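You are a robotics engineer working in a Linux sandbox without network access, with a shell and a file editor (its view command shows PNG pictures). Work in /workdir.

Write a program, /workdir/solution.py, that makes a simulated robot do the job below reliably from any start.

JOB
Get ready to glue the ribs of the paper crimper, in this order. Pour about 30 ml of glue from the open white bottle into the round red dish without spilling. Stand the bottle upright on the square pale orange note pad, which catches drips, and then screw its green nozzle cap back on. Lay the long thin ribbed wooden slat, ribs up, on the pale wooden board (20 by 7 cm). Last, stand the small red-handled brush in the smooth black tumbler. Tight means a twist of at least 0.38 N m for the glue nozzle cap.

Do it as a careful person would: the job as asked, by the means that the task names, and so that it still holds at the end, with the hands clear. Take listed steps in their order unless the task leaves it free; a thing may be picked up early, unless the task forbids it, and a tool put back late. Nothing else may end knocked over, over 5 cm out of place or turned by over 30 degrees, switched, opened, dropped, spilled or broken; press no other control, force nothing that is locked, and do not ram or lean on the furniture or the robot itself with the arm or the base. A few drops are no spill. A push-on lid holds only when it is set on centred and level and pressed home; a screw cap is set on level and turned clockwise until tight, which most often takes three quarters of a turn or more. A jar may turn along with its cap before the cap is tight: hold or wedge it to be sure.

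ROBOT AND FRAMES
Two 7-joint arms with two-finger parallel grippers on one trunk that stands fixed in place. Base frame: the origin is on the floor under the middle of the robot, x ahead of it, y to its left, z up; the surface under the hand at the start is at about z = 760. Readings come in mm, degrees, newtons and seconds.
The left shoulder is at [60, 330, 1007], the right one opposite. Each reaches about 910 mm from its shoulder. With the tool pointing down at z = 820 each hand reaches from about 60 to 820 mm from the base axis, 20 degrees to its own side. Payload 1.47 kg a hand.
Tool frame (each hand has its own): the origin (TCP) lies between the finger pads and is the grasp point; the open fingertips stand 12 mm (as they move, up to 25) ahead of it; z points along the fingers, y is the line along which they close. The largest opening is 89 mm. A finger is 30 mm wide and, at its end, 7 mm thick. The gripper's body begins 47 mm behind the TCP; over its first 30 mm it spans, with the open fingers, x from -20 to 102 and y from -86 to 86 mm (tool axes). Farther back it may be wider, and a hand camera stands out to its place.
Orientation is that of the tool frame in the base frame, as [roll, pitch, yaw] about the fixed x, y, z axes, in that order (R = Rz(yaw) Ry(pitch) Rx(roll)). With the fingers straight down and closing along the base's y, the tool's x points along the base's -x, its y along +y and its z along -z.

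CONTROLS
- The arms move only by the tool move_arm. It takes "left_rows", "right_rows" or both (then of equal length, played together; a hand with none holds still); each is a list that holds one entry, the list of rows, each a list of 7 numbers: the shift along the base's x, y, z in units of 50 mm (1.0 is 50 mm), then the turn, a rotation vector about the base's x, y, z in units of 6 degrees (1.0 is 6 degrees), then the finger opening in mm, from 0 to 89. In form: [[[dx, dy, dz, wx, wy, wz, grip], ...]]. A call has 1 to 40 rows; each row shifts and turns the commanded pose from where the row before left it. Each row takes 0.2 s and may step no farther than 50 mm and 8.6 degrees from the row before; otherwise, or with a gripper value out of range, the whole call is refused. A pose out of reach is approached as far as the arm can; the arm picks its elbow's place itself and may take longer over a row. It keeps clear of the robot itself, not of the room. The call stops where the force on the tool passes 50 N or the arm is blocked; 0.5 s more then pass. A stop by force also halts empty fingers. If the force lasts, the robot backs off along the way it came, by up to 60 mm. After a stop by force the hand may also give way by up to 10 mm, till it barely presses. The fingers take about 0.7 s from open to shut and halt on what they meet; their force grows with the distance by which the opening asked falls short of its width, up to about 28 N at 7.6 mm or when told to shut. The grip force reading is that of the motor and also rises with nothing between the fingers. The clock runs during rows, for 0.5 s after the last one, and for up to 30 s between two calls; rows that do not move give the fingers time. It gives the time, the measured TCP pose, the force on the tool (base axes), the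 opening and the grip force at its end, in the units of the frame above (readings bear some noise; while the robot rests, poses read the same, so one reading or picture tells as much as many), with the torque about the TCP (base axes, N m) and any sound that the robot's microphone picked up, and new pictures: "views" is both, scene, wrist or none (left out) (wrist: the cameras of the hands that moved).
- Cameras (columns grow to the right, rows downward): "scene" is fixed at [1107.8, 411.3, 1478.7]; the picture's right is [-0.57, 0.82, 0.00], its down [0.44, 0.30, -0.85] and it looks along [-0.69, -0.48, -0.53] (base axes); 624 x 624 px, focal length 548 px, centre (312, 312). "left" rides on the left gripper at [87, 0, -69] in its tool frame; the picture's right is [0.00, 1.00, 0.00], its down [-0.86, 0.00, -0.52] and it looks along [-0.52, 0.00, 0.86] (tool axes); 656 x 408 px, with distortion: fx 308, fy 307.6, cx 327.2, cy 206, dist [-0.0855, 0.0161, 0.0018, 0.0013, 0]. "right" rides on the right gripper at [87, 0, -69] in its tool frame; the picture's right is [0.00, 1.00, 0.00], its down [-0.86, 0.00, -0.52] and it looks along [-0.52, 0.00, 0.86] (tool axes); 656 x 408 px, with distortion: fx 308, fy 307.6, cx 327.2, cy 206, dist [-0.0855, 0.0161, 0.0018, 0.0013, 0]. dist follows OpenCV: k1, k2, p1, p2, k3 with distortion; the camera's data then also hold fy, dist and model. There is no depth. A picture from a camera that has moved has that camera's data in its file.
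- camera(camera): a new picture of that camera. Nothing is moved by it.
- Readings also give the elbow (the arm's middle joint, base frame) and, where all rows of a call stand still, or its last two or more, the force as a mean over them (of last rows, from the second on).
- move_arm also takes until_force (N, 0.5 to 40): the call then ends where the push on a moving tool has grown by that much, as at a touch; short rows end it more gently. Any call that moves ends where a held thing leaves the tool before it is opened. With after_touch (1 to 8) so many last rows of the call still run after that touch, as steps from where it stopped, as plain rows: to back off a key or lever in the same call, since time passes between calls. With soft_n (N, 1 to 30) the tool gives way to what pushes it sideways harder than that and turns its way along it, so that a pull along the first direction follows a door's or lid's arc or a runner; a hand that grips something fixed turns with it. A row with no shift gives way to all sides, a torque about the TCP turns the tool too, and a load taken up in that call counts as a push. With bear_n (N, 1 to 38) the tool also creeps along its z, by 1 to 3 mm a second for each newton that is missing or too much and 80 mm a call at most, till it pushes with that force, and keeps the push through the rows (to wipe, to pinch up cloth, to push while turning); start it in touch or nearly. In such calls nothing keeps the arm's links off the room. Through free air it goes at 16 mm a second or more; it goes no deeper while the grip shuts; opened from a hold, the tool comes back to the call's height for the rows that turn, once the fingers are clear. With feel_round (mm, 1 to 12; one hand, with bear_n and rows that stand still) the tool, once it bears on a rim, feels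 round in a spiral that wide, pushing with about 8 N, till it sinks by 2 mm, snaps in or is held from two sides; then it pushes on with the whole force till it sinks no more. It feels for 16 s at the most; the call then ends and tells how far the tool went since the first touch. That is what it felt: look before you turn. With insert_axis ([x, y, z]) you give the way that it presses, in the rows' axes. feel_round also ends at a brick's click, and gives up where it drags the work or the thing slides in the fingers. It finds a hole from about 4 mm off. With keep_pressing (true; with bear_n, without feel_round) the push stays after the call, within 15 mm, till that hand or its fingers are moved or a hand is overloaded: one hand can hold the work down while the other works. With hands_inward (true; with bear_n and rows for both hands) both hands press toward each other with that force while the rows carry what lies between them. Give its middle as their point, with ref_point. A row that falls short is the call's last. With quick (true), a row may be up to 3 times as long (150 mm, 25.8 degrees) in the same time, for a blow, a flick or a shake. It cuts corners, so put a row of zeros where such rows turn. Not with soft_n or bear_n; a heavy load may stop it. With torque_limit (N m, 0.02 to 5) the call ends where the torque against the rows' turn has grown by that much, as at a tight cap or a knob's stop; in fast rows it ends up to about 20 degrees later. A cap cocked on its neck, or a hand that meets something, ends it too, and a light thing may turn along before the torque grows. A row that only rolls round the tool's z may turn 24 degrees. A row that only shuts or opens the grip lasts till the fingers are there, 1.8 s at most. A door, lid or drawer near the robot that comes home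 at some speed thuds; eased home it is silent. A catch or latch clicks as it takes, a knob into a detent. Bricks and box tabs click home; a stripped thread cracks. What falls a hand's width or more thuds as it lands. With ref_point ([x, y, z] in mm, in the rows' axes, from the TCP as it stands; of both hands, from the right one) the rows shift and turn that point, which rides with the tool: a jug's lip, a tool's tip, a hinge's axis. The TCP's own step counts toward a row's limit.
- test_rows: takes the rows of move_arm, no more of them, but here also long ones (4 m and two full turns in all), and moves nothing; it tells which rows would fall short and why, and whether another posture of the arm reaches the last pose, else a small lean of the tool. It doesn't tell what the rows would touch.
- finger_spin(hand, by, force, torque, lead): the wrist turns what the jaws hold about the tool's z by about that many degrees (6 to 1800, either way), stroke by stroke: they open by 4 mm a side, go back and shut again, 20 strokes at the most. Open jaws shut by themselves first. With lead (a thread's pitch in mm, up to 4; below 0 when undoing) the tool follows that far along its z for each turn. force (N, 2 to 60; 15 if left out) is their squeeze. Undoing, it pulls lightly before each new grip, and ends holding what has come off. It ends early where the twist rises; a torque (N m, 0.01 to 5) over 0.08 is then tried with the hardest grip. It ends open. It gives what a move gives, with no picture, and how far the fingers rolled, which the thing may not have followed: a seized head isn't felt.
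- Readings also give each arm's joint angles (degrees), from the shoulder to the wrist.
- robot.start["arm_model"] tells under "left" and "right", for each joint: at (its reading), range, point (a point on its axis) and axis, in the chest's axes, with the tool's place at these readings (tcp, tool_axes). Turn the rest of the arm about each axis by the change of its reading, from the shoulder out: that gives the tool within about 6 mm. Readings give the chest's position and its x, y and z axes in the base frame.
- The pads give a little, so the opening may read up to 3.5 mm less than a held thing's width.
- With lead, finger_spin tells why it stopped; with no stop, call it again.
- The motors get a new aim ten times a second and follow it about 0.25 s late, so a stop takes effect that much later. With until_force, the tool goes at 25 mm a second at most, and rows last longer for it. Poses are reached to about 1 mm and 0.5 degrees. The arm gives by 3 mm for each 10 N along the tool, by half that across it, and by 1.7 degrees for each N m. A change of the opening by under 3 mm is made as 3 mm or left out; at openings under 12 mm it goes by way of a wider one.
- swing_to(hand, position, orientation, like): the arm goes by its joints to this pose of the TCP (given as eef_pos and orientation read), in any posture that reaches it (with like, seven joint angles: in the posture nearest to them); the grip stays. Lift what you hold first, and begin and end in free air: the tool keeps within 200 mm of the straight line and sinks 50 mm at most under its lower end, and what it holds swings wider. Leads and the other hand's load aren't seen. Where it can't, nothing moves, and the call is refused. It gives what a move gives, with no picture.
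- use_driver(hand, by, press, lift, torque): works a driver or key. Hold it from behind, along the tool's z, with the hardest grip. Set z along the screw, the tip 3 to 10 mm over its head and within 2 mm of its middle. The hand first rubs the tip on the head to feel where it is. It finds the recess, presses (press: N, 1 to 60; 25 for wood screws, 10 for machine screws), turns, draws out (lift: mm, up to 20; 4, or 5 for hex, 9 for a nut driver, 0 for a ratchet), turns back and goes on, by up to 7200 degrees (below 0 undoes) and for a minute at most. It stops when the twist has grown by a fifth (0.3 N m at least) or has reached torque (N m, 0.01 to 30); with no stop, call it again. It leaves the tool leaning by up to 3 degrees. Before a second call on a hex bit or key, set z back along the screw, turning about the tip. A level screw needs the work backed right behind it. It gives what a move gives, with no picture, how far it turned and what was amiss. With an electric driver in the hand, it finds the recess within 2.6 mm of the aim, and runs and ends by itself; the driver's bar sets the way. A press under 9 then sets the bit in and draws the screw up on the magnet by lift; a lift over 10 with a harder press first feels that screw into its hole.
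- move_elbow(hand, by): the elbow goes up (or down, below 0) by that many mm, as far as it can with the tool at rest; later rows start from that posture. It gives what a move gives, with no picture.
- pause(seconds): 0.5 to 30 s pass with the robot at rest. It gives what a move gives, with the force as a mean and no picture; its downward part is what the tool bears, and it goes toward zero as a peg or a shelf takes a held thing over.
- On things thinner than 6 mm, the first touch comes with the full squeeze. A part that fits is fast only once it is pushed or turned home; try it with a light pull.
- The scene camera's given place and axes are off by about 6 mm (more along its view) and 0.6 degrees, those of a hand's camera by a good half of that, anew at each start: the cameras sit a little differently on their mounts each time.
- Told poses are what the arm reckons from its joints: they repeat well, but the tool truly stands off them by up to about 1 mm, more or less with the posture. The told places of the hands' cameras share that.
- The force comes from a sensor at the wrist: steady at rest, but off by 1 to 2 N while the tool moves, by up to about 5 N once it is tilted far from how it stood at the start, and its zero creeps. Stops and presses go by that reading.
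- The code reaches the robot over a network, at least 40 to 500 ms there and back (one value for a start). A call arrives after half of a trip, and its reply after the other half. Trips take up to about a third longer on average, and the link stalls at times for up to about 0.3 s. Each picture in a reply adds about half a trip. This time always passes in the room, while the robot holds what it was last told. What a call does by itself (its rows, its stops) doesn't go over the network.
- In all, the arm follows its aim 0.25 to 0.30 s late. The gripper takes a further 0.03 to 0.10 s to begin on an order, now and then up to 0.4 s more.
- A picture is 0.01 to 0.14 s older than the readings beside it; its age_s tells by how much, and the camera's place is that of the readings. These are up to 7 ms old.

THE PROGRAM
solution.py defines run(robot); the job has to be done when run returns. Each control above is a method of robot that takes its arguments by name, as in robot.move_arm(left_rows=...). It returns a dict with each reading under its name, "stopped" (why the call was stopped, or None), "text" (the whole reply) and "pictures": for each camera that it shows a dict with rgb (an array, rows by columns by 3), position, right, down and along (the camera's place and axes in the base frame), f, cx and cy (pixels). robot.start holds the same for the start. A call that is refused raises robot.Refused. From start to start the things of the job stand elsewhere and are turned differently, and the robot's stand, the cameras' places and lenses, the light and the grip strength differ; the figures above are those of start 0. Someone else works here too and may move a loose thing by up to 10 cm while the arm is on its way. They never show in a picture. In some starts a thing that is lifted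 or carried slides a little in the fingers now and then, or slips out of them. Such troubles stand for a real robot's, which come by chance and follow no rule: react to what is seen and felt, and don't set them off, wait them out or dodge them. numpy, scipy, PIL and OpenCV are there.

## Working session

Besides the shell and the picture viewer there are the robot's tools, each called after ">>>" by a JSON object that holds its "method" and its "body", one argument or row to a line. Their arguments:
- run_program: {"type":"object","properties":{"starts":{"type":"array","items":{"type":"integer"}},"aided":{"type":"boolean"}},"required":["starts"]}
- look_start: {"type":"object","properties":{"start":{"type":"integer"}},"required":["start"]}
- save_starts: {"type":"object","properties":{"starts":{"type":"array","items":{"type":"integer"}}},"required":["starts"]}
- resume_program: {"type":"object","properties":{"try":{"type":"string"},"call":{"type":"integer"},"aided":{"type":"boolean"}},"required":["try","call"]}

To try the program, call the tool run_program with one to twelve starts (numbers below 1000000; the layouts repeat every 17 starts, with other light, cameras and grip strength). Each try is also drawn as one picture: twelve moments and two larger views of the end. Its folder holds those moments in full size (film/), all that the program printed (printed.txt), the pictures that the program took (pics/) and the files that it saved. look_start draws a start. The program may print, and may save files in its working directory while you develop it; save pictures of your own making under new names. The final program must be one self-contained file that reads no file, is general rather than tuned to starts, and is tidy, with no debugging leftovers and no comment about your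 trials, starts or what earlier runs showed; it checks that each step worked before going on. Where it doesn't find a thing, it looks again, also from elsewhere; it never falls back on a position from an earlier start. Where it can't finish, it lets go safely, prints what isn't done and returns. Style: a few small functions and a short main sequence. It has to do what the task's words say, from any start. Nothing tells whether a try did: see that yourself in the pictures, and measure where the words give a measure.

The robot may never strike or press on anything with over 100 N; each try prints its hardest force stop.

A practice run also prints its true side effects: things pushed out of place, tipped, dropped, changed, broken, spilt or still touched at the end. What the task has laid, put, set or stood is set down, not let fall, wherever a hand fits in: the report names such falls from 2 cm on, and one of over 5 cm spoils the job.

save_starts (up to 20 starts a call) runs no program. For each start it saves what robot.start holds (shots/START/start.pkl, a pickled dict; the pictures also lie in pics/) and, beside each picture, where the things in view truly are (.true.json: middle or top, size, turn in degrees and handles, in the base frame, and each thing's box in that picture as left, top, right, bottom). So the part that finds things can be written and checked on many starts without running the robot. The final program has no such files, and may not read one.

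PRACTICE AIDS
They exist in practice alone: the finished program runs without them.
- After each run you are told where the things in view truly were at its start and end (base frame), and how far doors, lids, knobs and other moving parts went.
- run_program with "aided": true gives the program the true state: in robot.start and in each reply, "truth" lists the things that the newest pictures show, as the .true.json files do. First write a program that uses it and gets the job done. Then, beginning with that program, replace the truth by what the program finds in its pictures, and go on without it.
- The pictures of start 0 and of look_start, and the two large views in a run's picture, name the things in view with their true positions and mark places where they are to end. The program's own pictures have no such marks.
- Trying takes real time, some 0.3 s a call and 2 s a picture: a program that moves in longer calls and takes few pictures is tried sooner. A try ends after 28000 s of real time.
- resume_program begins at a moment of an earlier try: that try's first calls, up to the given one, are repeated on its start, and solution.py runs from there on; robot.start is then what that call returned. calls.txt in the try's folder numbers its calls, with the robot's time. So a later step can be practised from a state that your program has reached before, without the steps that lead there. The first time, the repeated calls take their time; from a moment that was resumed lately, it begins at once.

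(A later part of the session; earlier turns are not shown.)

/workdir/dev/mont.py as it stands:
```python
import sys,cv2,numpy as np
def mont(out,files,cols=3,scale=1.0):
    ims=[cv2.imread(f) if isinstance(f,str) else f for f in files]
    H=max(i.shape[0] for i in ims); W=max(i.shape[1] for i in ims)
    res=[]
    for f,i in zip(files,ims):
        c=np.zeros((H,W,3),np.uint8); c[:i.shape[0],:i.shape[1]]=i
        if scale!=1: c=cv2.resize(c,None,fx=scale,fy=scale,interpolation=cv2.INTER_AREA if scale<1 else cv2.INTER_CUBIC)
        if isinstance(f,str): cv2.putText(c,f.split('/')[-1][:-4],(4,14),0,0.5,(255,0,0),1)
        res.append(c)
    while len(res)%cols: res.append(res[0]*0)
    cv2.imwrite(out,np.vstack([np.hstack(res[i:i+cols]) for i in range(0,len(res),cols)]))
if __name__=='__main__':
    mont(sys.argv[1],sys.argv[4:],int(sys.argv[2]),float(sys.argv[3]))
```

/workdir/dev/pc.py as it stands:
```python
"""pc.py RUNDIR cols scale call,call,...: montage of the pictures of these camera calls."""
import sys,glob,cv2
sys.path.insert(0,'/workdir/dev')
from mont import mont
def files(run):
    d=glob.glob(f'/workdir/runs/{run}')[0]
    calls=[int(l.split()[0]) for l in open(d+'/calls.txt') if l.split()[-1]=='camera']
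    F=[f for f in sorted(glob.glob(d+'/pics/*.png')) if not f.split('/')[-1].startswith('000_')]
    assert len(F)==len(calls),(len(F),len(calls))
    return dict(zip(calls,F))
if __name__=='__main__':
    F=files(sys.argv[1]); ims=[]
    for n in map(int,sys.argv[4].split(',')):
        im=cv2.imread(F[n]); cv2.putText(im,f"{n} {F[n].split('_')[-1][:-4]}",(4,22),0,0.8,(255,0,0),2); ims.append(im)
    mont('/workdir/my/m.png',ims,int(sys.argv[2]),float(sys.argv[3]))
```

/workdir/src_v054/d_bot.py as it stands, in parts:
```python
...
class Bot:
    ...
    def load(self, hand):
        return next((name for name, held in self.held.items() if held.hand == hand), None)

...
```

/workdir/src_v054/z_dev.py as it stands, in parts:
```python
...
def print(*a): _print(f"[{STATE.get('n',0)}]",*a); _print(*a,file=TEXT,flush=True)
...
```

```bash
cd /workdir && cat src/e_routes.py; ls dev; cat src/z_dev.py
```

```text
# ---------------------------------------------------------------- routes
# Each gives a function from free choices (numbers, or arrays of them) to a Route, and the values of those choices.

HEADINGS = np.arange(-180, 180, 10)
CAMERA = Pose(np.array([87.0, 0, -69]), turn_matrix(-31 * LEFT))
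BOTTLE_HEIGHTS, BOTTLE_REACH = [0, 72, 108, 109, 126], [29, 29, 13, 15, 11.5]
PAD_TOP, BOARD_TOP, TUMBLER_FLOOR, BRUSH_END = 10, 12, 5, 82.5
SAFE_TILT = 55
APPROACH, RETREAT = 100, 60


def approach(pose, back=APPROACH):
    """The poses that lead from high above, and then along the fingers, to a grasp."""
    before = pose.back(back)
    return [Pose(before.position.clip((0, -999, HOVER), (620, 999, 9999)), pose.axes), before, pose]


def hold_of(bot, name, grasp):
    """Where a thing is, and the tool's pose in its frame: this one, unless it is held already."""
    return bot.where(name), bot.held[name].grasp if name in bot.held else grasp


def transfer(bot, name, grasp, height, path, dislike):
    """Takes a thing unless it is held, lifts it, carries it along a path and leaves it at the end."""
    source, grasp = hold_of(bot, name, grasp)
    carry = [pose @ grasp for pose in [source.at(bot.things[name].position[2] + height)] + path]
    return Route([] if name in bot.held else approach(source @ grasp), carry, approach(carry[-1], RETREAT)[1::-1], grasp, dislike)


def pouring(dish, heading, tilt, skew):
    """The pose of the bottle with its lip over the dish's middle, as low as the dish's rim and the table allow."""
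    heights = np.arange(NECK_TOP + 1)
    bulge = np.interp(heights, BOTTLE_HEIGHTS, BOTTLE_REACH) - BOTTLE_REACH[-1]
    sine, cosine = np.sin(np.radians(tilt)), np.cos(np.radians(tilt))
    behind, below = (NECK_TOP - heights) * sine - bulge * cosine, (NECK_TOP - heights) * cosine + bulge * sine
    lip = Pose(np.max(np.clip(109 - behind, 25, 58) + below) * UP, turn_matrix(tilt * LEFT))
    return dish.facing(heading) @ lip @ Pose(-np.array([BOTTLE_REACH[-1], 0, NECK_TOP]), upright(-skew))


def bottle_route(bot, by_dish):
    """Takes the bottle across its flat sides, and carries it to the pad, straight or by way of the dish."""
    def route(side, skew, pitch, spout, stand):
        source, grasp = hold_of(bot, "bottle", Pose(56 * UP, attitude(side + skew, pitch)))
        goal, path, heading = bot.things["pad"].raised(PAD_TOP).facing(stand - grasp.heading), [], (source @ grasp).heading
        if by_dish:
            path = [pouring(bot.things["dish"], spout, tilt, grasp.heading) for tilt in (0, SAFE_TILT, SAFE_TILT, 80, 105)]
            path[:2] = path[0].at(TABLE + 150), path[1].raised(40)
            path += path[2::-1]
        turns = abs(wrap(spout - heading)) + abs(wrap(stand - spout)) if by_dish else abs(wrap(stand - heading))
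        return transfer(bot, "bottle", grasp, 150, path + [goal.at(TABLE + 150), goal],
                        (skew / 20) ** 2 + abs(pitch - 25) / 30 + turns / 600)
    return route, {"side": [0, 180], "skew": np.arange(-30, 31, 5), "pitch": [20, 25, 30, 35], "spout": HEADINGS, "stand": HEADINGS}


def hold_route(bot, sides=(0, 180)):
    """Holds the standing bottle low and by the fingertips, which leaves room above it for the other hand."""
    def route(side, skew, pitch):
        bottle, grasp = bot.things["bottle"], Pose(np.array([-10, 0, 52]), attitude(0 * pitch, pitch))
        return Route(approach(bottle.facing(bottle.yaw + side + skew) @ grasp), dislike=(skew / 12) ** 2 + abs(pitch - 15) / 3)
    return route, {"side": sides, "skew": np.arange(-30, 31, 5), "pitch": [12, 15, 18]}


CAP_GRASP = Pose(26.5 * UP, attitude(0, 90))


def cap_route(bot):
    def route(heading, yaw):
        seat = bot.things["bottle"].raised(CAP_SEAT).facing(yaw)
        return transfer(bot, "cap", Pose(0 * UP, upright(heading)) @ CAP_GRASP, PAD_TOP + NECK_TOP + 20,
                        [seat.raised(NECK_TOP + 20 - CAP_SEAT), seat], abs(yaw) / 200)
    return route, {"heading": HEADINGS, "yaw": HEADINGS}


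def righting_route(bot):
    """Takes the fallen cap across its skirt, from the nozzle's side, and tips it back on its base."""
    def route(side, lean, turn):
        cap, skirt = bot.things["fallen cap"], Pose(SKIRT * UP, np.eye(3))
        grasp = Pose(skirt.position, attitude(side, 90 + np.where(side, -lean, lean))).back(15.5)
        goal = cap.facing(cap.yaw + turn) @ Pose(17 * UP, turn_matrix(-95 * LEFT)) @ skirt.inverse()
        return transfer(bot, "fallen cap", grasp, 60, [goal.raised(60), goal], abs(turn) / 180)
    return route, {"side": [0, 180], "lean": np.arange(35, 61, 5), "turn": HEADINGS}


def screw_route(bot, hold):
    """Comes down on the cap and makes a stroke, with the camera away from the holding hand's or straight over it."""
    def route(side):
        start, end = (bot.things["cap"].facing(hold.heading + side + turn) @ CAP_GRASP for turn in (45, -45))
        return Route(approach(start), leave=[end])
    return route, {"side": [0, 180]}


SLAT_CHOICES = {"side": [0, 180], "along": np.r_[-80:81:10, -120, 120], "lean": [0, 0, 0, -3, 3, -6, 6, -12, 12], "end": [0, 180],
                "height": [30, 60, 100, 150, 190]}


def slat_grasp(side, along, lean):
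    """The fingertips reach to the table and pinch the slat's edges."""
    return Pose(column(along) * AHEAD + 24.5 * UP, attitude(side, 90 + lean))


def crowding(bot, name, grasp):
    """A cost for fingers that would come down on the board beside a thing, or where a grasp has failed before."""
    source = bot.where(name)
    tool, tips = source @ grasp, np.array([(x, y, 25) for x in (-15, 0, 15) for y in (-25, 25)])
    gap = length((abs((bot.things["board"].inverse() @ tool).place(tips)[..., :2]) - BOARD).clip(0)).min(-1)
    return 8 * lack(gap, 12) * (source.position[2] < TABLE + 5) + sum(4 * lack(length(tool.position - miss), 90) for miss in bot.misses)


def slat_route(bot):
    def route(side, along, lean, end, height, slide):
        board = bot.things["board"]
        goal = board.facing(board.yaw + end) @ Pose(column(slide) * AHEAD + BOARD_TOP * UP, np.eye(3))
        grasp = slat_grasp(side, along, lean)
        return transfer(bot, "slat", grasp, height, [goal.at(TABLE + height), goal],
                        crowding(bot, "slat", grasp) + (along / 60) ** 2 + abs(lean) / 3 + (slide / 15) ** 2 + height / 100)
    return route, {**SLAT_CHOICES, "slide": [0, 0, 0, -10, 10, -20, 20]}


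def offer_route(bot):
    """Takes the upturned slat and holds it level across the robot's front."""
    def route(side, along, lean, end, height, out):
        goal, grasp = Pose(column(out) * AHEAD + HOVER * UP, upright(90 + end)), slat_grasp(side, along, lean)
        return transfer(bot, "upturned slat", grasp, height, [goal],
                        crowding(bot, "upturned slat", grasp) + (along / 25) ** 2 + abs(lean) / 3)
    return route, {**SLAT_CHOICES, "out": [450, 480, 510]}


def roll_route(bot, hand):
    """Comes to the offered slat's end, with the fingers over and under it, rolls half a turn and leaves."""
    end = Pose(bot.where("upturned slat").raised(2.5).position, attitude(-90 * bot.arms[hand].sign, 0)).back(130)

    def route(way):
        rolls = [end @ Pose(0 * UP, upright(way * angle)) for angle in (90, 0, -90)]
        return Route(approach(rolls[0]) + rolls[1:] + [rolls[2].back(APPROACH)])
    return route, {"way": [1, -1]}


def brush_route(bot):
    """Takes the brush by its metal band and stands it up with the bristles on top."""
    def route(side, lean, heading):
        grasp = Pose(np.array([42, 0, 5]), attitude(side, 90 + np.where(side, -lean, lean))).back(20)
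        goal = Pose(bot.things["tumbler"].position + (TUMBLER_FLOOR + BRUSH_END) * UP, attitude(heading, 0))
        goal = goal @ Pose(-5 * UP, np.eye(3))
        return transfer(bot, "brush", grasp, 250, [goal.raised(160), goal], abs(lean - 10) / 15)
    return route, {"side": [0, 180], "lean": [0, 5, 10, 15, 20, 25], "heading": HEADINGS}


def lookout_route(bot, hand, point, drop):
    """Points a camera at a place, past the tall things and the other arm, also once that has come down by drop."""
    centres, radii = bot.hull(other_hand(hand))
    centres, radii = np.r_[centres, centres - drop * UP], np.r_[radii, radii]

    def route(heading, pitch, distance):
        eye = Pose(point, attitude(heading, pitch)).back(column(distance))
        sight = eye.place(np.linspace(0, distance - 90, 12, axis=-1)[..., None] * UP)
        gap = np.minimum(ball_gap(sight, np.zeros(12), centres, radii), post_gap(sight, bot.posts(POSTS)).min(-1))
        return Route([eye @ CAMERA.inverse()], dislike=6 * lack(gap.clip(-20), 45) + distance / 400)
    return route, {"heading": HEADINGS, "pitch": [40, 50, 60], "distance": [330, 400, 470, 540, 610]}

base.py
c1.py
c2.py
c3.py
cam.py
chk.py
e1.py
e2.py
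e3.py
e4.py
ed.py
ends.py
f1.py
f2.py
fake.py
g1.py
g2.py
g5.py
g6.py
k1.py
k10.py
k11.py
k2.py
k3.py
k4.py
k5.py
k6.py
k7.py
k8.py
k9.py
kin.py
lg.py
m1.py
mont.py
p1.py
p10.py
p2.py
p3.py
p4.py
p5.py
p6.py
p7.py
p8.py
p9.py
pc.py
plot.py
r.py
s1.py
s2.py
sc.py
st.py
t1.py
t2.py
t3.py
u1.py
u2.py
u3.py
u4.py
u5.py
v0.py
v1.py
v10.py
v2.py
v3.py
v4.py
v5.py
v6.py
v7.py
v8.py
v9.py
w1.py
w10.py
w11.pkl
w11.py
w12.py
w13.py
w14.py
w2.py
w3.py
w4.py
w5.py
w6.py
w8.py
w9.py


# ================= development logging
import pickle, sys, time, traceback
NAMES={'white glue bottle':'bottle','glue nozzle cap':'cap','glue dish':'dish','sticky notes':'pad','three-rib crimper slat':'slat','scrap board':'board','glue brush':'brush','black tumbler':'tumbler'}
LOG=[]; TRUTH={}; STATE={}
def _note(rep):
    t=rep.get('truth')
    if t:
        for x in (t['things'] if isinstance(t,dict) else t): TRUTH[NAMES.get(x['name'],x['name'])]=dict(x,when=len(LOG))
def _stack(depth=2):
    f=sys._getframe(depth); out=[]
    while f and f.f_code.co_name not in('attempt','_run','run'):
        if f.f_code.co_name[0] not in '_<': out.append(f.f_code.co_name)
        f=f.f_back
    return '/'.join(out[::-1])
def _r(x,n=1): return np.round(np.asarray(x,float),n).tolist()
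TEXT=open('log.txt','w'); _print=print
def say(*a): _print(f"[{STATE.get('n',0):3d} t={STATE['bot'].reading['time']:6.1f}]",*a,file=TEXT,flush=True)
def print(*a): _print(f"[{STATE.get('n',0)}]",*a); _print(*a,file=TEXT,flush=True)
_call,_view,_refine,_find,_amount,_plans,_run=Bot.call,Bot.view,refine,find,glue_amount,Bot.plans,run
def _logged_call(self,control,**a):
    STATE['bot']=self; self.reading.pop('truth',None)
    try: _call(self,control,**a)
    except Trouble as e: STATE['n']=STATE.get('n',0)+1; say('REFUSED',_stack(),e); raise
    STATE['n']=STATE.get('n',0)+1; r=self.reading; _note(r)
    if control=='camera': return
    h=a.get('hand') or ('left' if 'left_rows' in a else 'right')
    extra=[l for l in r['text'].split('\n') if l and not l.startswith(('left','right','time','chest','stopped','taken'))]
    where=_stack()
    if control=='swing_to':
        d=self.joints(h)-a['like']
        if abs(d).max()>8: say('POSTURE',where,h,_r(a['like'],0),'->',_r(self.joints(h),0))
    if r['stopped'] or extra or where.endswith('jaws') and not self.grip[h] or 'stroke' in where and a.get('bear_n') or a.get('bear_n'):
        say(where,h,r[h+'_eef_pos'],r[h+'_orientation'],'F',r[h+'_contact_force'],'T',r[h+'_torque'],'w',r[h+'_width'],(r['stopped'] or '').split('): ')[-1][:(200 if a.get('feel_round') else 32)],*extra)
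def _logged_view(self,hand):
    v=_view(self,hand)
    LOG.append(dict(n=STATE['n'],tag=_stack(),hand=hand,position=v.position.copy(),tool=tuple(self.pose(hand)),width=self.width(hand),time=self.reading['time'],
        truth={k:dict(x) for k,x in TRUTH.items()},things={k:tuple(p) for k,p in self.things.items()},held={k:(x.hand,tuple(x.grasp)) for k,x in self.held.items()},fits=[]))
    return v
CENTRE={'bottle':63,'cap':23,'dish':23,'pad':5,'slat':2.5,'board':6,'brush':5,'tumbler':62.5,'upturned slat':2.5,'fallen cap':11}
def _err(name,pose):
    if name.split()[-1] not in TRUTH: return ''
    t=TRUTH[name.split()[-1]]; c=pose.place(np.array([[0,0,CENTRE[name]]]))[0]
    tilt=np.degrees(np.arccos(np.clip(pose.axes[2,2],-1,1)))
    return f"err {_r(c-t['centre'])} yaw {wrap(pose.yaw-t['yaw'],YAWS.get(name,(1e-3,))[0]):.0f} tilt {tilt:.0f}/{t['tilt']}"+(' (old)' if t['when']<len(LOG)-1 else '')
def _logged_refine(views,model,pose,reach,*a,**k):
    fit=_refine(views,model,pose,reach,*a,**k); caller=sys._getframe(1).f_code.co_name
    if caller not in('find','polish','view'):
        name=next((n for n,m in MODELS.items() if m is model),'dish' if model is RIM else 'bottle')
        d=pose.inverse()@fit.pose
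        LOG[-1]['fits'].append((name,tuple(pose),tuple(fit.pose),fit.score,fit.count))
        if caller!='meter_out': say(_stack(),name,f'score {fit.score:.2f}/{fit.count:.0f} moved',_r(d.position),_r(turn_between(np.eye(3),d.axes),0),_err(name,fit.pose))
        else: STATE['rim']=f'rim {fit.score:.2f} {_r(fit.pose.position)}'
    return fit
def _logged_find(views,name,*a,**k):
    fit=_find(views,name,*a,**k); say('find',name,f'score {fit.score:.2f}/{fit.count:.0f}',_r(fit.pose.position,0),_r(fit.pose.yaw,0),_err(name,fit.pose)); return fit
def _logged_amount(view,dish):
    a=_amount(view,dish); b=STATE['bot']; up=b.where('bottle').axes[2,2]
    say(f'glue {a:.1f} tilt {np.degrees(np.arccos(up)):.1f}',STATE.get('rim'),TRUTH.get('bottle',{}).get('tilt','')); return a
def _logged_plans(self,*a,**k):
    STATE['bot']=self; p=_plans(self,*a,**k); w=_stack()
    if 'go_to' not in w or p[0].cost>2: say(w,f'plan {p[0].cost:.1f}',p[0].hand,{n:int(v) for n,v in p[0].choice.items()},_r(p[0].first,0))
    return p
Bot.call,Bot.view,refine,find,glue_amount,Bot.plans=_logged_call,_logged_view,_logged_refine,_logged_find,_logged_amount,_logged_plans
ROUNDS=10
def run(robot):
    _note(robot.start)
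    try: _run(robot)
    except Exception: print(traceback.format_exc())
    pickle.dump(LOG,open('log.pkl','wb'))
```

```bash
cd /workdir && cat > dev/b1.py <<'EOF'
import sys,json,cv2,numpy as np
sys.path.insert(0,'/workdir/dev')
from pc import files
F=files('057_start623')
for n in (8,136,220,264,316):
    j=json.load(open(F[n][:-4]+'.json')); print(n,F[n],np.round(j['position'],1))
ims=[]
for n in (8,136,220,264,316,247):
    im=cv2.imread(F[n]); cv2.putText(im,str(n),(4,22),0,0.8,(255,0,0),2); ims.append(im)
from mont import mont
mont('/workdir/my/m.png',ims,2,1)
EOF
python dev/b1.py
```

```text
8 /workdir/runs/057_start623/pics/010_right.png [ 520.9 -129.7 1134.3]
136 /workdir/runs/057_start623/pics/160_right.png [ 521.  -130.  1134.6]
220 /workdir/runs/057_start623/pics/253_right.png [ 520.4 -130.6 1133.9]
264 /workdir/runs/057_start623/pics/300_right.png [ 520.7 -130.9 1134.4]
316 /workdir/runs/057_start623/pics/356_right.png [ 520.8 -130.2 1133.8]
```

View /workdir/my/m.png

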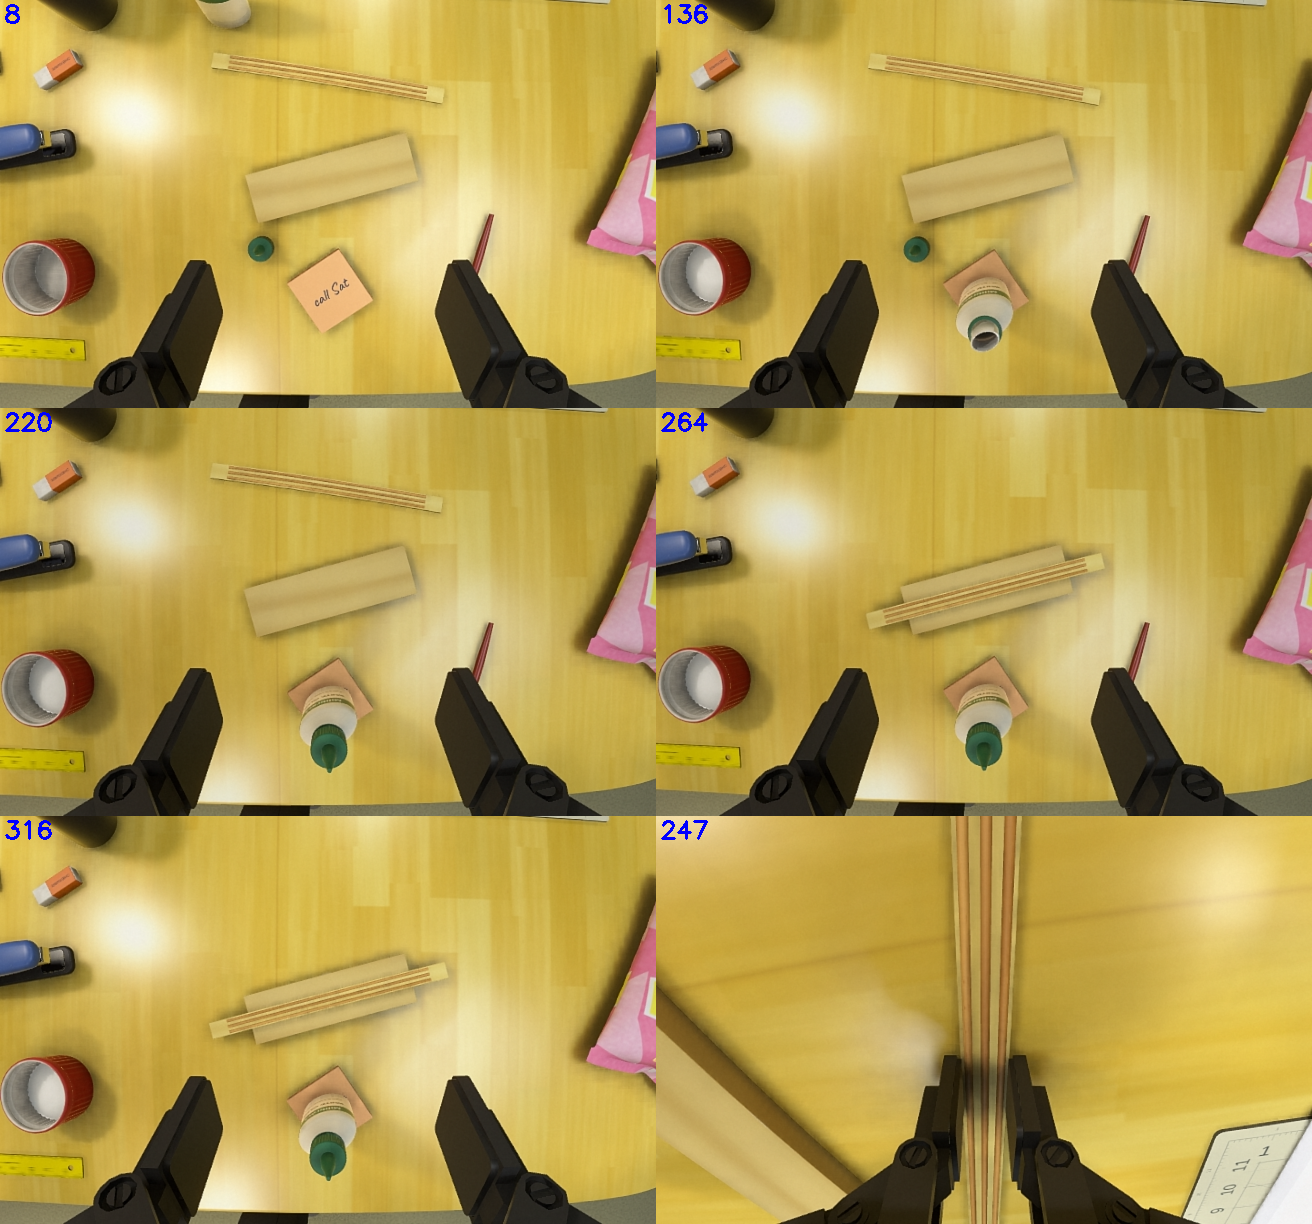

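```bash
cd /workdir && cat > dev/b2.py <<'EOF'
import sys,json,cv2,numpy as np
sys.path.insert(0,'/workdir/dev')
from pc import files
F=files('057_start623')
ims={n:cv2.cvtColor(cv2.imread(F[n]),cv2.COLOR_BGR2GRAY).astype(np.float32) for n in (8,136,220,264,316)}
def shift(a,b,x0,y0,x1,y1):
    A=cv2.resize(a[y0:y1,x0:x1],None,fx=4,fy=4,interpolation=cv2.INTER_CUBIC); B=cv2.resize(b[y0-10:y1+10,x0-10:x1+10],None,fx=4,fy=4,interpolation=cv2.INTER_CUBIC)
    r=cv2.matchTemplate(B,A,cv2.TM_CCOEFF_NORMED); _,m,_,p=cv2.minMaxLoc(r); return np.array(p)/4-10,round(m,2)
for n in (136,220,264,316):
    print(n,'eraser',shift(ims[8],ims[n],25,45,90,95),'board TR',shift(ims[8],ims[n],385,124,412,143),'board BL',shift(ims[8],ims[n],250,212,285,230),'brush',shift(ims[8],ims[n],475,205,505,250))
from mont import mont
L=[]
for n in (152,158,163,174,176,183):
    im=cv2.imread(F[n]); cv2.putText(im,str(n),(4,22),0,0.8,(255,0,0),2); L.append(im)
mont('/workdir/my/m.png',L,2,0.9)
EOF
python dev/b2.py; ls runs/057_start623/film
```

```text
136 eraser (array([ 1.  , -0.25]), 1.0) board TR (array([0.25, 1.  ]), 0.98) board BL (array([0. , 0.5]), 0.99) brush (array([0.  , 1.25]), 1.0)
220 eraser (array([-1.,  3.]), 1.0) board TR (array([-1.75,  4.75]), 0.97) board BL (array([-1. ,  5.5]), 0.93) brush (array([-0.25,  0.5 ]), 1.0)
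264 eraser (array([ 0.25, -0.75]), 1.0) board TR (array([-1.,  4.]), 0.97) board BL (array([5., 2.]), 0.84) brush (array([-0.25,  0.25]), 0.99)
316 eraser (array([-0.75,  0.75]), 1.0) board TR (array([-1.5,  5. ]), 0.97) board BL (array([5.  , 3.25]), 0.85) brush (array([10., 10.]), -0.06)
00_0s.png
01_26s.png
02_74s.png
03_96s.png
04_123s.png
05_155s.png
06_186s.png
07_232s.png
08_327s.png
09_408s.png
10_500s.png
11_637s.png
```

View /workdir/my/m.png

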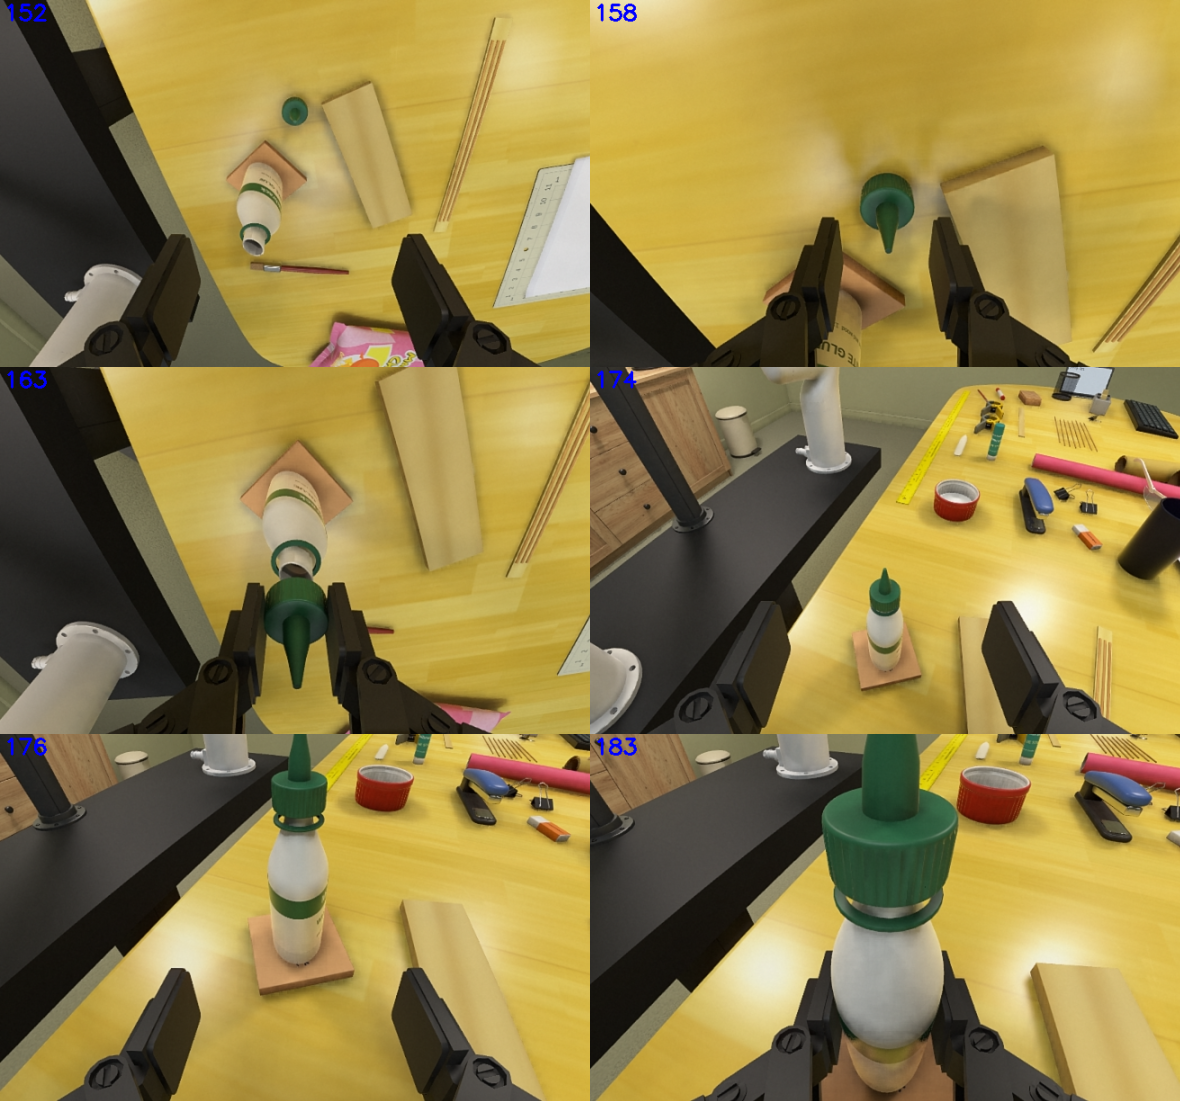

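```bash
cd /workdir && cat src/c_vision.py
```

```text
# ---------------------------------------------------------------- seeing

FEATURES = ("green", "red", "black", "white", "orange", "pale", "brown")
TABLE_RED, TABLE_BLUE = 0.14, -0.8
MARGIN = 30
AREA = ((210, 850), (-500, 500))


def ramp(value, start, end):
    return ((value - start) / (end - start)).clip(0, 1)


def tones(rgb, blur):
    """Brightness, redness and blueness on a log scale, so that their contrasts do not depend on the light."""
    r, g, b = cv2.split(np.log(cv2.GaussianBlur(rgb, (0, 0), blur) + 12))
    return (r + g + b) / 3, r - g, b - g


def colour_cast(rgb):
    """By what factors the red, green and blue of a picture are off, judged by the table that fills most of it."""
    light, red, blue = tones(rgb, 1.2)
    wood = (blue < -0.35) & (light > 4.3) & (rgb.max(2) < 250)
    cast = np.array([np.median(red[wood]) - TABLE_RED, 0, np.percentile(blue[wood], 25) - TABLE_BLUE])
    return np.exp(cast - cast.mean())


def features(rgb, blur):
    """For each of the FEATURES a picture in which 1 is a clear contrast, and one of where the colour fits."""
    light, red, blue = tones(rgb, blur)
    glare = 5 * (blue + 0.36).clip(0)
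    peach = (5.58 - light + (red + blue) / 3).clip(0.14, 0.26)  # orange loses its redness where a picture is overexposed
    return [(2.5 * ramp(red, 0.1, -0.4) * ramp(blue, 0.1, -0.1) * ramp(light, 2.9, 3.2), 1),
            (2.5 * ramp(red, 0.15, 0.7), 1),
            (3 * ramp(light, 5.0, 3.2) * ramp(abs(red), 0.5, 0.25), 1),
            (3 * blue + 2 * light - 8 * red, ramp(blue, -0.75, -0.55) * ramp(abs(red), 0.32, 0.22) * ramp(light, 4.2, 4.6)),
            (7 * (light + blue), ramp(abs(red - peach), 0.16, 0.1) * ramp(abs(blue + 0.42), 0.25, 0.15) * ramp(light, 4.2, 4.6)),
            (7 * (light + blue - glare), ramp(abs(red - 0.11), 0.14, 0.1) * ramp(abs(blue + 0.45), 0.25, 0.15) * ramp(light, 4.2, 4.6)),
            (12 * red - 3 * light, ramp(abs(red - 0.22), 0.17, 0.1) * ramp(abs(blue + 0.58), 0.3, 0.18) * ramp(light, 4.2, 4.5))]


def fingertip(opening):
    return 25.5 - 13.5 * (opening / OPEN) ** 2.5


class View:
    """An undistorted picture and its camera. What the fingers hide, and all beyond the frame, reads as NaN."""

    def __init__(self, picture, position, tool=None, opening=OPEN):
        height, width = picture["rgb"].shape[:2]
        lens = np.array([[picture["f"], 0, picture["cx"]], [0, picture.get("fy", picture["f"]), picture["cy"]], [0, 0, 1]])
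        wider = lens + [[0, 0, MARGIN], [0, 0, MARGIN], [0, 0, 0]]
        maps = cv2.initUndistortRectifyMap(lens, np.array(picture.get("dist", [0.0] * 5)), None, wider,
                                           (width + 2 * MARGIN, height + 2 * MARGIN), cv2.CV_32FC1)
        self.rgb = cv2.remap(picture["rgb"].astype(np.float32), *maps, cv2.INTER_LINEAR, borderMode=cv2.BORDER_REPLICATE)
        self.position, self.focal = np.array(position), picture["f"]
        self.matrix = wider @ np.array([picture[axis] for axis in ("right", "down", "along")])
        beyond = (maps[0] < 0) | (maps[0] > width - 1) | (maps[1] < 0) | (maps[1] > height - 1)
        beyond[[0, -1]] = True
        self.veil, self.stacks = np.where(beyond, np.nan, 0).astype(np.float32), {}
        for side in (1, -1) if tool else ():
            tip = fingertip(opening) + 1
            corners = np.array([(x, side * (opening / 2 + y), tip + z) for x in (-16, 16)
                                for y, z in ((0, 0), (9, 0), (0, -70), (17, -33), (60, -80))])
            self.hide(tool.place(corners))

    def hide(self, points):
        """Hides all within the outline round these points; gives the view."""
        outline = cv2.convexHull(self.project(points).astype(np.int32))
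        self.veil, self.stacks = cv2.fillConvexPoly(self.veil.copy(), outline, np.nan), {}
        return self

    def project(self, points):
        rays = (points - self.position) @ self.matrix.T
        return (rays[..., :2] / rays[..., 2:].clip(1e-3)).clip(-5000, 5000).astype(np.float32)

    def read(self, image, points):
        """What an image of this view shows at the points (rows by columns by 3)."""
        return cv2.remap(image + self.veil, self.project(points), None, cv2.INTER_LINEAR, borderValue=np.nan)

    def contrasts(self, model, positions, axes, spread):
        """For each pose and edge of a model, from -1 to 1, how clearly the edge shows; NaN where it is hidden."""
        blur = 0.7 if spread < 2.5 else 1.8
        if blur not in self.stacks:
            layers = [(image + self.veil, np.uint8(255 * fits + 0 * image)) for image, fits in features(self.rgb, blur)]
            self.stacks[blur] = [np.vstack(images) for images in zip(*layers)]
        eyes = turned(np.swapaxes(axes, -1, -2), self.position - positions)
        front, back = (eyes @ normal.T > (model.point * normal).sum(1) for normal in (model.front, model.back))
        shown = np.flatnonzero((front != back).any(0))
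        if not len(shown):
            return np.zeros((len(positions), 0))
        part, rows = Model(*(field[shown] for field in model)), len(self.veil)
        cameras = np.concatenate([self.matrix @ axes, ((positions - self.position) @ self.matrix.T)[..., None]], 2)

        def read(stack, offset):
            points = np.c_[part.point + column(offset) * part.outward, np.ones(len(shown))].astype(np.float32)
            u, v, depth = (cameras[:, i].astype(np.float32) @ points.T for i in range(3))
            depth = depth.clip(1e-3)
            v = (v / depth).clip(0, rows - 1) + np.float32(part.feature * rows)
            return cv2.remap(self.stacks[blur][stack], (u / depth).clip(-2, 5000), v, cv2.INTER_LINEAR, borderValue=np.nan)

        inward, outward = np.minimum(part.room, spread + 1.2 * length(eyes).mean() / self.focal).T
        contrast = np.tanh(read(0, -inward) - read(0, outward))
        return np.where((front != back)[:, shown], np.minimum(contrast, np.float32(1.2 / 255) * read(1, -inward) - 0.2), np.nan)


# ---------------------------------------------------------------- models

Model = namedtuple("Model", "point outward front back room feature")
Model.__doc__ = """Points on edges. One shows where just one of its two faces (front, back: their normals) is
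turned to the camera. Its feature is then higher inside than outside, within the room that it has on either side."""


def edges(feature, point, outward, front=UP, back=0 * UP, room=(9, 9)):
    point = np.reshape(point, (-1, 3)).astype(float)
    vectors = [np.broadcast_to(vector, point.shape) for vector in (outward, front, back)]
    return Model(point, *vectors, np.tile(room, (len(point), 1)), np.full(len(point), FEATURES.index(feature)))


def join(*models):
    return Model(*(np.concatenate(parts) for parts in zip(*models)))


def carried(model, pose):
    return Model(pose.place(model.point), *(turned(pose.axes, vectors) for vectors in model[1:4]), *model[4:])


def line(feature, start, end, count, outward, **how):
    return edges(feature, np.linspace(start, end, count), outward, **how)


def oval(reach, z, count=24, offset=0):
    """Points round an ellipse with these half axes, and its normals."""
    around = level((np.arange(count) + offset) * 360 / count)
    a, b = np.broadcast_to(reach, 2)
    normals = around * [b, a, 0]
    return around * [a, b, 0] + z * UP, normals / column(length(normals))


def box(a, b, z):
    """Points round a rectangle with these half sides, and its normals."""
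    sides = [(level(turn), level(turn + 90), *((a, b) if turn % 180 == 0 else (b, a))) for turn in (0, 90, 180, 270)]
    places = [(far * normal + along * across + z * UP, normal) for normal, across, far, half in sides
              for along in np.linspace(3 - half, half - 3, int(half / 12) + 7)]
    return tuple(np.array(places).transpose(1, 0, 2))


def crease(feature, section, below, above, **how):
    """The outline where two faces meet all round; below and above are the elevations of their normals."""
    points, normals = section
    front, back = (np.cos(angle) * normals + np.sin(angle) * UP for angle in np.radians([below, above]))
    return edges(feature, points, normals, front, back, **how)


def flanks(feature, reaches, heights, **how):
    """The outline at the sides of a round body whose half axes change evenly between two heights."""
    parts = []
    for share in np.linspace(0.2, 0.8, 2 + int(np.ptp(heights) / 30)):
        reach, z = (np.multiply(pair[0], 1 - share) + np.multiply(pair[1], share) for pair in (reaches, heights))
        slope = (np.mean(reaches[0]) - np.mean(reaches[1])) / np.ptp(heights)
        parts.append(edges(feature, *oval(reach, z), *(oval(reach, z, offset=half)[1] + slope * UP for half in (-0.5, 0.5)), **how))
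    return join(*parts)


def drum(feature, radius, low, high, **how):
    return join(crease(feature, oval(radius, low), -90, 0, **how), crease(feature, oval(radius, high), 0, 90, **how),
                flanks(feature, (radius, radius), (low, high), **how))


def mirrored(feature, start, end, count, outward=(0, 1, 0), **how):
    """A straight edge and its mirror image at the other side of y = 0."""
    return join(*(line(feature, flip * start, flip * end, count, flip * outward, **how) for flip in np.array([[1, 1, 1], [1, -1, 1]])))


def border(feature, section, outward):
    """The near half of a line round a body, at which its colour ends."""
    return edges(feature, section[0], outward, section[1] - 0.3 * UP, room=(6, 9))


def hoop(feature, outer, inner, low, high):
    """A flat ring round a neck that hides its far part."""
    points, normals = oval(outer, (low + high) / 2)
    how = {"front": normals + UP, "room": ((outer - inner) / 2, 9)}
    rise = (high - low) / 2 * UP
    return join(edges(feature, points - rise / 2, normals - 0.3 * UP, **how),
                edges(feature, points * [inner / outer, inner / outer, 1] + rise / 2, 0.3 * UP - normals, **how))


BODY, BOARD = (29, 20), np.array([100, 30])
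NECK_TOP, CAP_SEAT, SKIRT = 126, 115, 16.6
RING = hoop("green", 15.2, 11.5, 108, 110.5)
MODELS = {
    "bottle": join(RING, border("green", oval(BODY, 54), -UP), border("green", oval(BODY, 69), UP),
                   crease("white", oval(BODY, 2), -90, 0), crease("white", oval(BODY, 77), 0, 20),
                   flanks("white", (BODY, BODY), (0, 53)), flanks("white", (BODY, (17.5, 12)), (74, 106))),
    "cap": join(drum("green", 14.5, 0, 15.5), flanks("green", (4.3, 1.3), (26, 46), room=(2, 9)),
                border("green", oval(1.3, 46, 6), UP)),
    "dish": join(crease("red", oval(42, 1), -90, 0), flanks("red", (41, 45.5), (0, 46)), edges("white", *oval(42.5, 46.5)),
                 edges("red", *oval(45.5, 46), room=(1.5, 9))),
    "pad": edges("orange", *box(38, 38, 10)),
    "tumbler": join(crease("black", oval(36.3, 125, 36), 0, 90), flanks("black", (34, 36.3), (50, 125))),
    "board": edges("pale", *box(*BOARD, 12)),
    "slat": join(mirrored("brown", (-120, 7.8, 4), (120, 7.8, 4), 16, room=(1.5, 9)),
                 mirrored("brown", (-112, 1.5, 4), (112, 1.5, 4), 8, room=(1.5, 1.7)),
                 mirrored("brown", (-105, 4.8, 4), (105, 4.8, 4), 10, (0, -1, 0), room=(1.5, 1.7)),
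                 *(line("brown", (end * 124, -6.3, 4), (end * 124, 6.3, 4), 3, (end, 0, 0)) for end in (1, -1))),
    "upturned slat": edges("pale", *box(146, 10, 5)),
    "brush": join(mirrored("red", (-78, 2.9, 4), (-40, 4.8, 5), 4, room=(3, 9)),
                  mirrored("red", (-28, 5, 5), (28, 4.3, 5), 5, room=(3, 9)),
                  *(line("red", (x, -1.5, 6), (x, 1.5, 6), 3, (np.sign(x), 0, 0)) for x in (-82, 33)),
                  *(line("white", (x, -4, 8), (x, 4, 8), 3, (np.sign(x - 47), 0, 0)) for x in (33, 61))),
}
MODELS["brush"] = join(MODELS["brush"], carried(MODELS["brush"], Pose(10 * UP, turn_matrix(180 * AHEAD))))
MODELS["fallen cap"] = carried(MODELS["cap"], Pose(SKIRT * UP, turn_matrix(114 * LEFT)) @ Pose(-7.75 * UP, np.eye(3)))
CAPPED = join(MODELS["bottle"], carried(MODELS["cap"], Pose(CAP_SEAT * UP, np.eye(3))))
YAWS = {"bottle": (180, 45), "fallen cap": (360, 30), "pad": (90, 10), "board": (180, 6), "slat": (180, 4),
        "upturned slat": (180, 4), "brush": (360, 8)}
RIM = join(edges("white", *oval(42.5, 46.5, 72), room=(1.5, 1.5)), edges("red", *oval(45.5, 46, 72), room=(1.2, 9)))
FINGER_MODEL = join(*(mirrored("black", start, end, 8, outward, front=[1, 0, 0], room=(2, 9)) for start, end, outward in (
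    ((15, 45.5, 9.7), (15, 50.5, 9.7), (0.7, 0, 0.7)), ((12.5, 44.4, 9.7), (-11.5, 44.4, 9.7), (0, -0.7, 0.7)),
    ((-14.6, 44.4, 7), (-14.6, 44.4, -17), (-0.7, -0.7, 0)), ((15, 51.4, 8), (15, 51.4, -5), (0.7, 0.7, 0)))))


# ---------------------------------------------------------------- fitting

Fit = namedtuple("Fit", "pose score count")
DOUBT = 20


def match(views, model, positions, axes, spread):
    """How well a model shows at each of these poses (1 is perfect, 0 not at all), and by how many points."""
    total, count = np.zeros(len(positions)), np.zeros(len(positions))
    for view in views:
        off_centre = abs(view.project(positions) - np.divide(view.veil.shape[::-1], 2))
        near = np.flatnonzero((off_centre < (450, 320)).all(1) | (len(positions) < 999))
        for i in np.array_split(near, len(near) // 2000 + 1) if len(near) else ():
            contrasts = view.contrasts(model, positions[i], axes[i], spread)
            total[i] += np.nansum(contrasts, 1)
            count[i] += np.isfinite(contrasts).sum(1)
    return total / (count + DOUBT), count


def refine(views, model, pose, reach, rounds=9, count=160):
    """The best pose near this one; reach is how far to look, in shifts along and turns about the model's axes."""
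    def poses(steps):
        return pose @ Pose(steps[:, :3], turn_matrix(steps[:, 3:]))

    reach, cloud = np.array(reach, float), RANDOM.normal(0, 0.5, (5 * count, 6))
    for spread in np.geomspace(np.clip(reach[:3].max() / 2, 1, 4), 0.3, rounds):
        score = match(views, model, *poses(cloud * reach), spread)[0] - 0.01 * (cloud ** 2).sum(1)
        best = cloud[np.argsort(-score)[:12]]
        cloud = best[RANDOM.integers(6, size=count)] + RANDOM.normal(0, 0.2, (count, 12)) @ (best - best.mean(0))
        cloud += RANDOM.normal(0, 0.01, cloud.shape)
    positions, axes = poses(best[:5].mean(0, keepdims=True) * reach)
    return Fit(Pose(positions[0], axes[0]), *(value[0] for value in match(views, model, positions, axes, 0.8)))


def likelier(narrow, wide):
    """Of two fits, the one from the wider search only if it is clearly better."""
    return wide if wide.score > narrow.score + 0.06 else narrow


def polish(views, model, pose, turn):
    """Cameras disagree by a few mm, so each view gets a fit of its own, and these are pooled."""
    fits = [refine([view], model, pose, (4, 4, 0, 0, 0, turn), 6) for view in views]
    evidence = np.array([fit.score * (fit.count + DOUBT) for fit in fits])
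    weights, count = evidence.clip(0.01) ** 2, sum(fit.count for fit in fits)
    position = np.average([fit.pose.position for fit in fits], 0, weights)
    axes = Rotation.from_matrix([fit.pose.axes for fit in fits]).mean(weights).as_matrix()
    return Fit(Pose(position, axes), evidence.sum() / (count + DOUBT), count)


def find(views, name, area=AREA, z=TABLE):
    """The best fit of a thing that stands or lies in its usual way within an area."""
    model, (period, step) = MODELS[name], YAWS.get(name, (0, 0))
    bold = Model(*(field[model.room[:, 1] > 4] for field in model))
    grids = np.meshgrid(np.arange(*area[0], 7.0), np.arange(*area[1], 7.0), [z], np.arange(0, period, step) if step else [0])
    guesses = np.stack(grids, -1).reshape(-1, 4)
    for part, spread, keep in ((Model(*(field[::3] for field in bold)), 4, 6000), (bold, 4, 1000), (model, 2, 1000)):
        guesses = guesses + RANDOM.uniform(-0.5, 0.5, guesses.shape) * [7, 7, 0, step]
        score = match(views, part, guesses[:, :3], upright(guesses[:, 3]), spread)[0]
        best = guesses[np.argsort(-score)[:min(keep, len(score) // 10)]]
        guesses = np.repeat(best, 8, 0)
    fits = []
    while len(best) and len(fits) < 4:
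        fit = refine(views, model, Pose(best[0, :3], upright(best[0, 3])), (np.ptp(model.point[:, 0]) / 8 + 4, 8, 0, 0, 0, step))
        fits.append(polish(views, model, fit.pose, step / 3) if len(views) > 1 else fit)
        same = (abs((best[:, :3] - fit.pose.position) @ fit.pose.axes) < model.point.max(0) + 5).all(1)
        best = best[1:][~(same & (level(best[:, 3]) @ fit.pose.axes[:, 0] > 0.9 if period > 180 else same))[1:]]
    return max(fits, key=lambda fit: fit.score)


DISH_RADIUS, DISH_FLOOR, PUDDLE_DEPTH = 38.0, 9.3, 5.0


def glue_amount(view, dish):
    """The ml of glue in the dish, by its bright edge, which first spreads over the floor and then climbs the wall."""
    way = np.arange(6, DISH_RADIUS + 16, 0.2)
    radius, depth = np.minimum(way, DISH_RADIUS), PUDDLE_DEPTH + (way - DISH_RADIUS).clip(0)
    around = level(bearing(dish.position - view.position) + np.r_[-50:-13, 14:51])
    shore = dish.position + column(DISH_FLOOR + depth) * UP + radius[:, None] * around[:, None]
    light = view.read(tones(view.rgb, 0.7)[0], shore)
    drop = np.nan_to_num(light[:, :-10] - light[:, 10:])
    edge, strength = np.argmax(drop, 1) + 5, drop.max(1)
    return np.median(np.where(strength > 0.18, np.pi * radius[edge] ** 2 * depth[edge] / 1000, 0))


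# ---------------------------------------------------------------- other things on the table

CELL, CORNER, CELLS = 7.0, np.array([120.0, -700.0, TABLE]), (120, 200, 30)


def clutter_distance(views, posts):
    """A function that gives the distance of points from things that stand up from the table, save the posts.

    A place is taken if no view sees bare table through it, and two see something where another sees table."""
    places = CORNER + CELL * np.stack(np.indices(CELLS), -1)
    strange = []
    for view in views:
        light, red, blue = tones(view.rgb, 1.2)
        wood, glare = (abs(red - 0.16) < 0.19) & (blue < -0.2) & (light > 4.0), (light > 5.35) & (abs(red) < 0.2)
        strange.append(np.float32(~wood & ~glare))
    bare = ndimage.binary_erosion(np.any([view.read(image, places[:, :, 0]) == 0 for view, image in zip(views, strange)], 0))
    taken = np.zeros(CELLS, bool)
    for k in range(3, 22):
        seen = np.array([view.read(image, places[:, :, k]) for view, image in zip(views, strange)])
        grounds = [view.position + (places[:, :, k] - view.position) / (1 - k * CELL / (view.position[2] - TABLE)) for view in views]
        behind = np.array([ndimage.map_coordinates(bare, ((ground - CORNER) / CELL)[..., :2].transpose(2, 0, 1), order=0)
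                           for ground in grounds])
        possible = ~(seen < 0.5).any(0) & (seen > 0.5).any(0) & (post_gap(places[:, :, 0], posts) > 25)
        sure = ndimage.binary_opening(possible & (((seen > 0.5) & behind).sum(0) >= 2), np.ones((2, 2)))
        taken[:, :, :k + 1] |= ndimage.binary_dilation(sure, np.ones((3, 3)), 16, possible)[..., None]
    field = CELL * (ndimage.distance_transform_edt(~taken) - 0.5) if taken.any() else np.full(CELLS, 999.0)
    return lambda points: ndimage.map_coordinates(field, np.moveaxis((points - CORNER) / CELL, -1, 0), order=1, cval=999.0)
```

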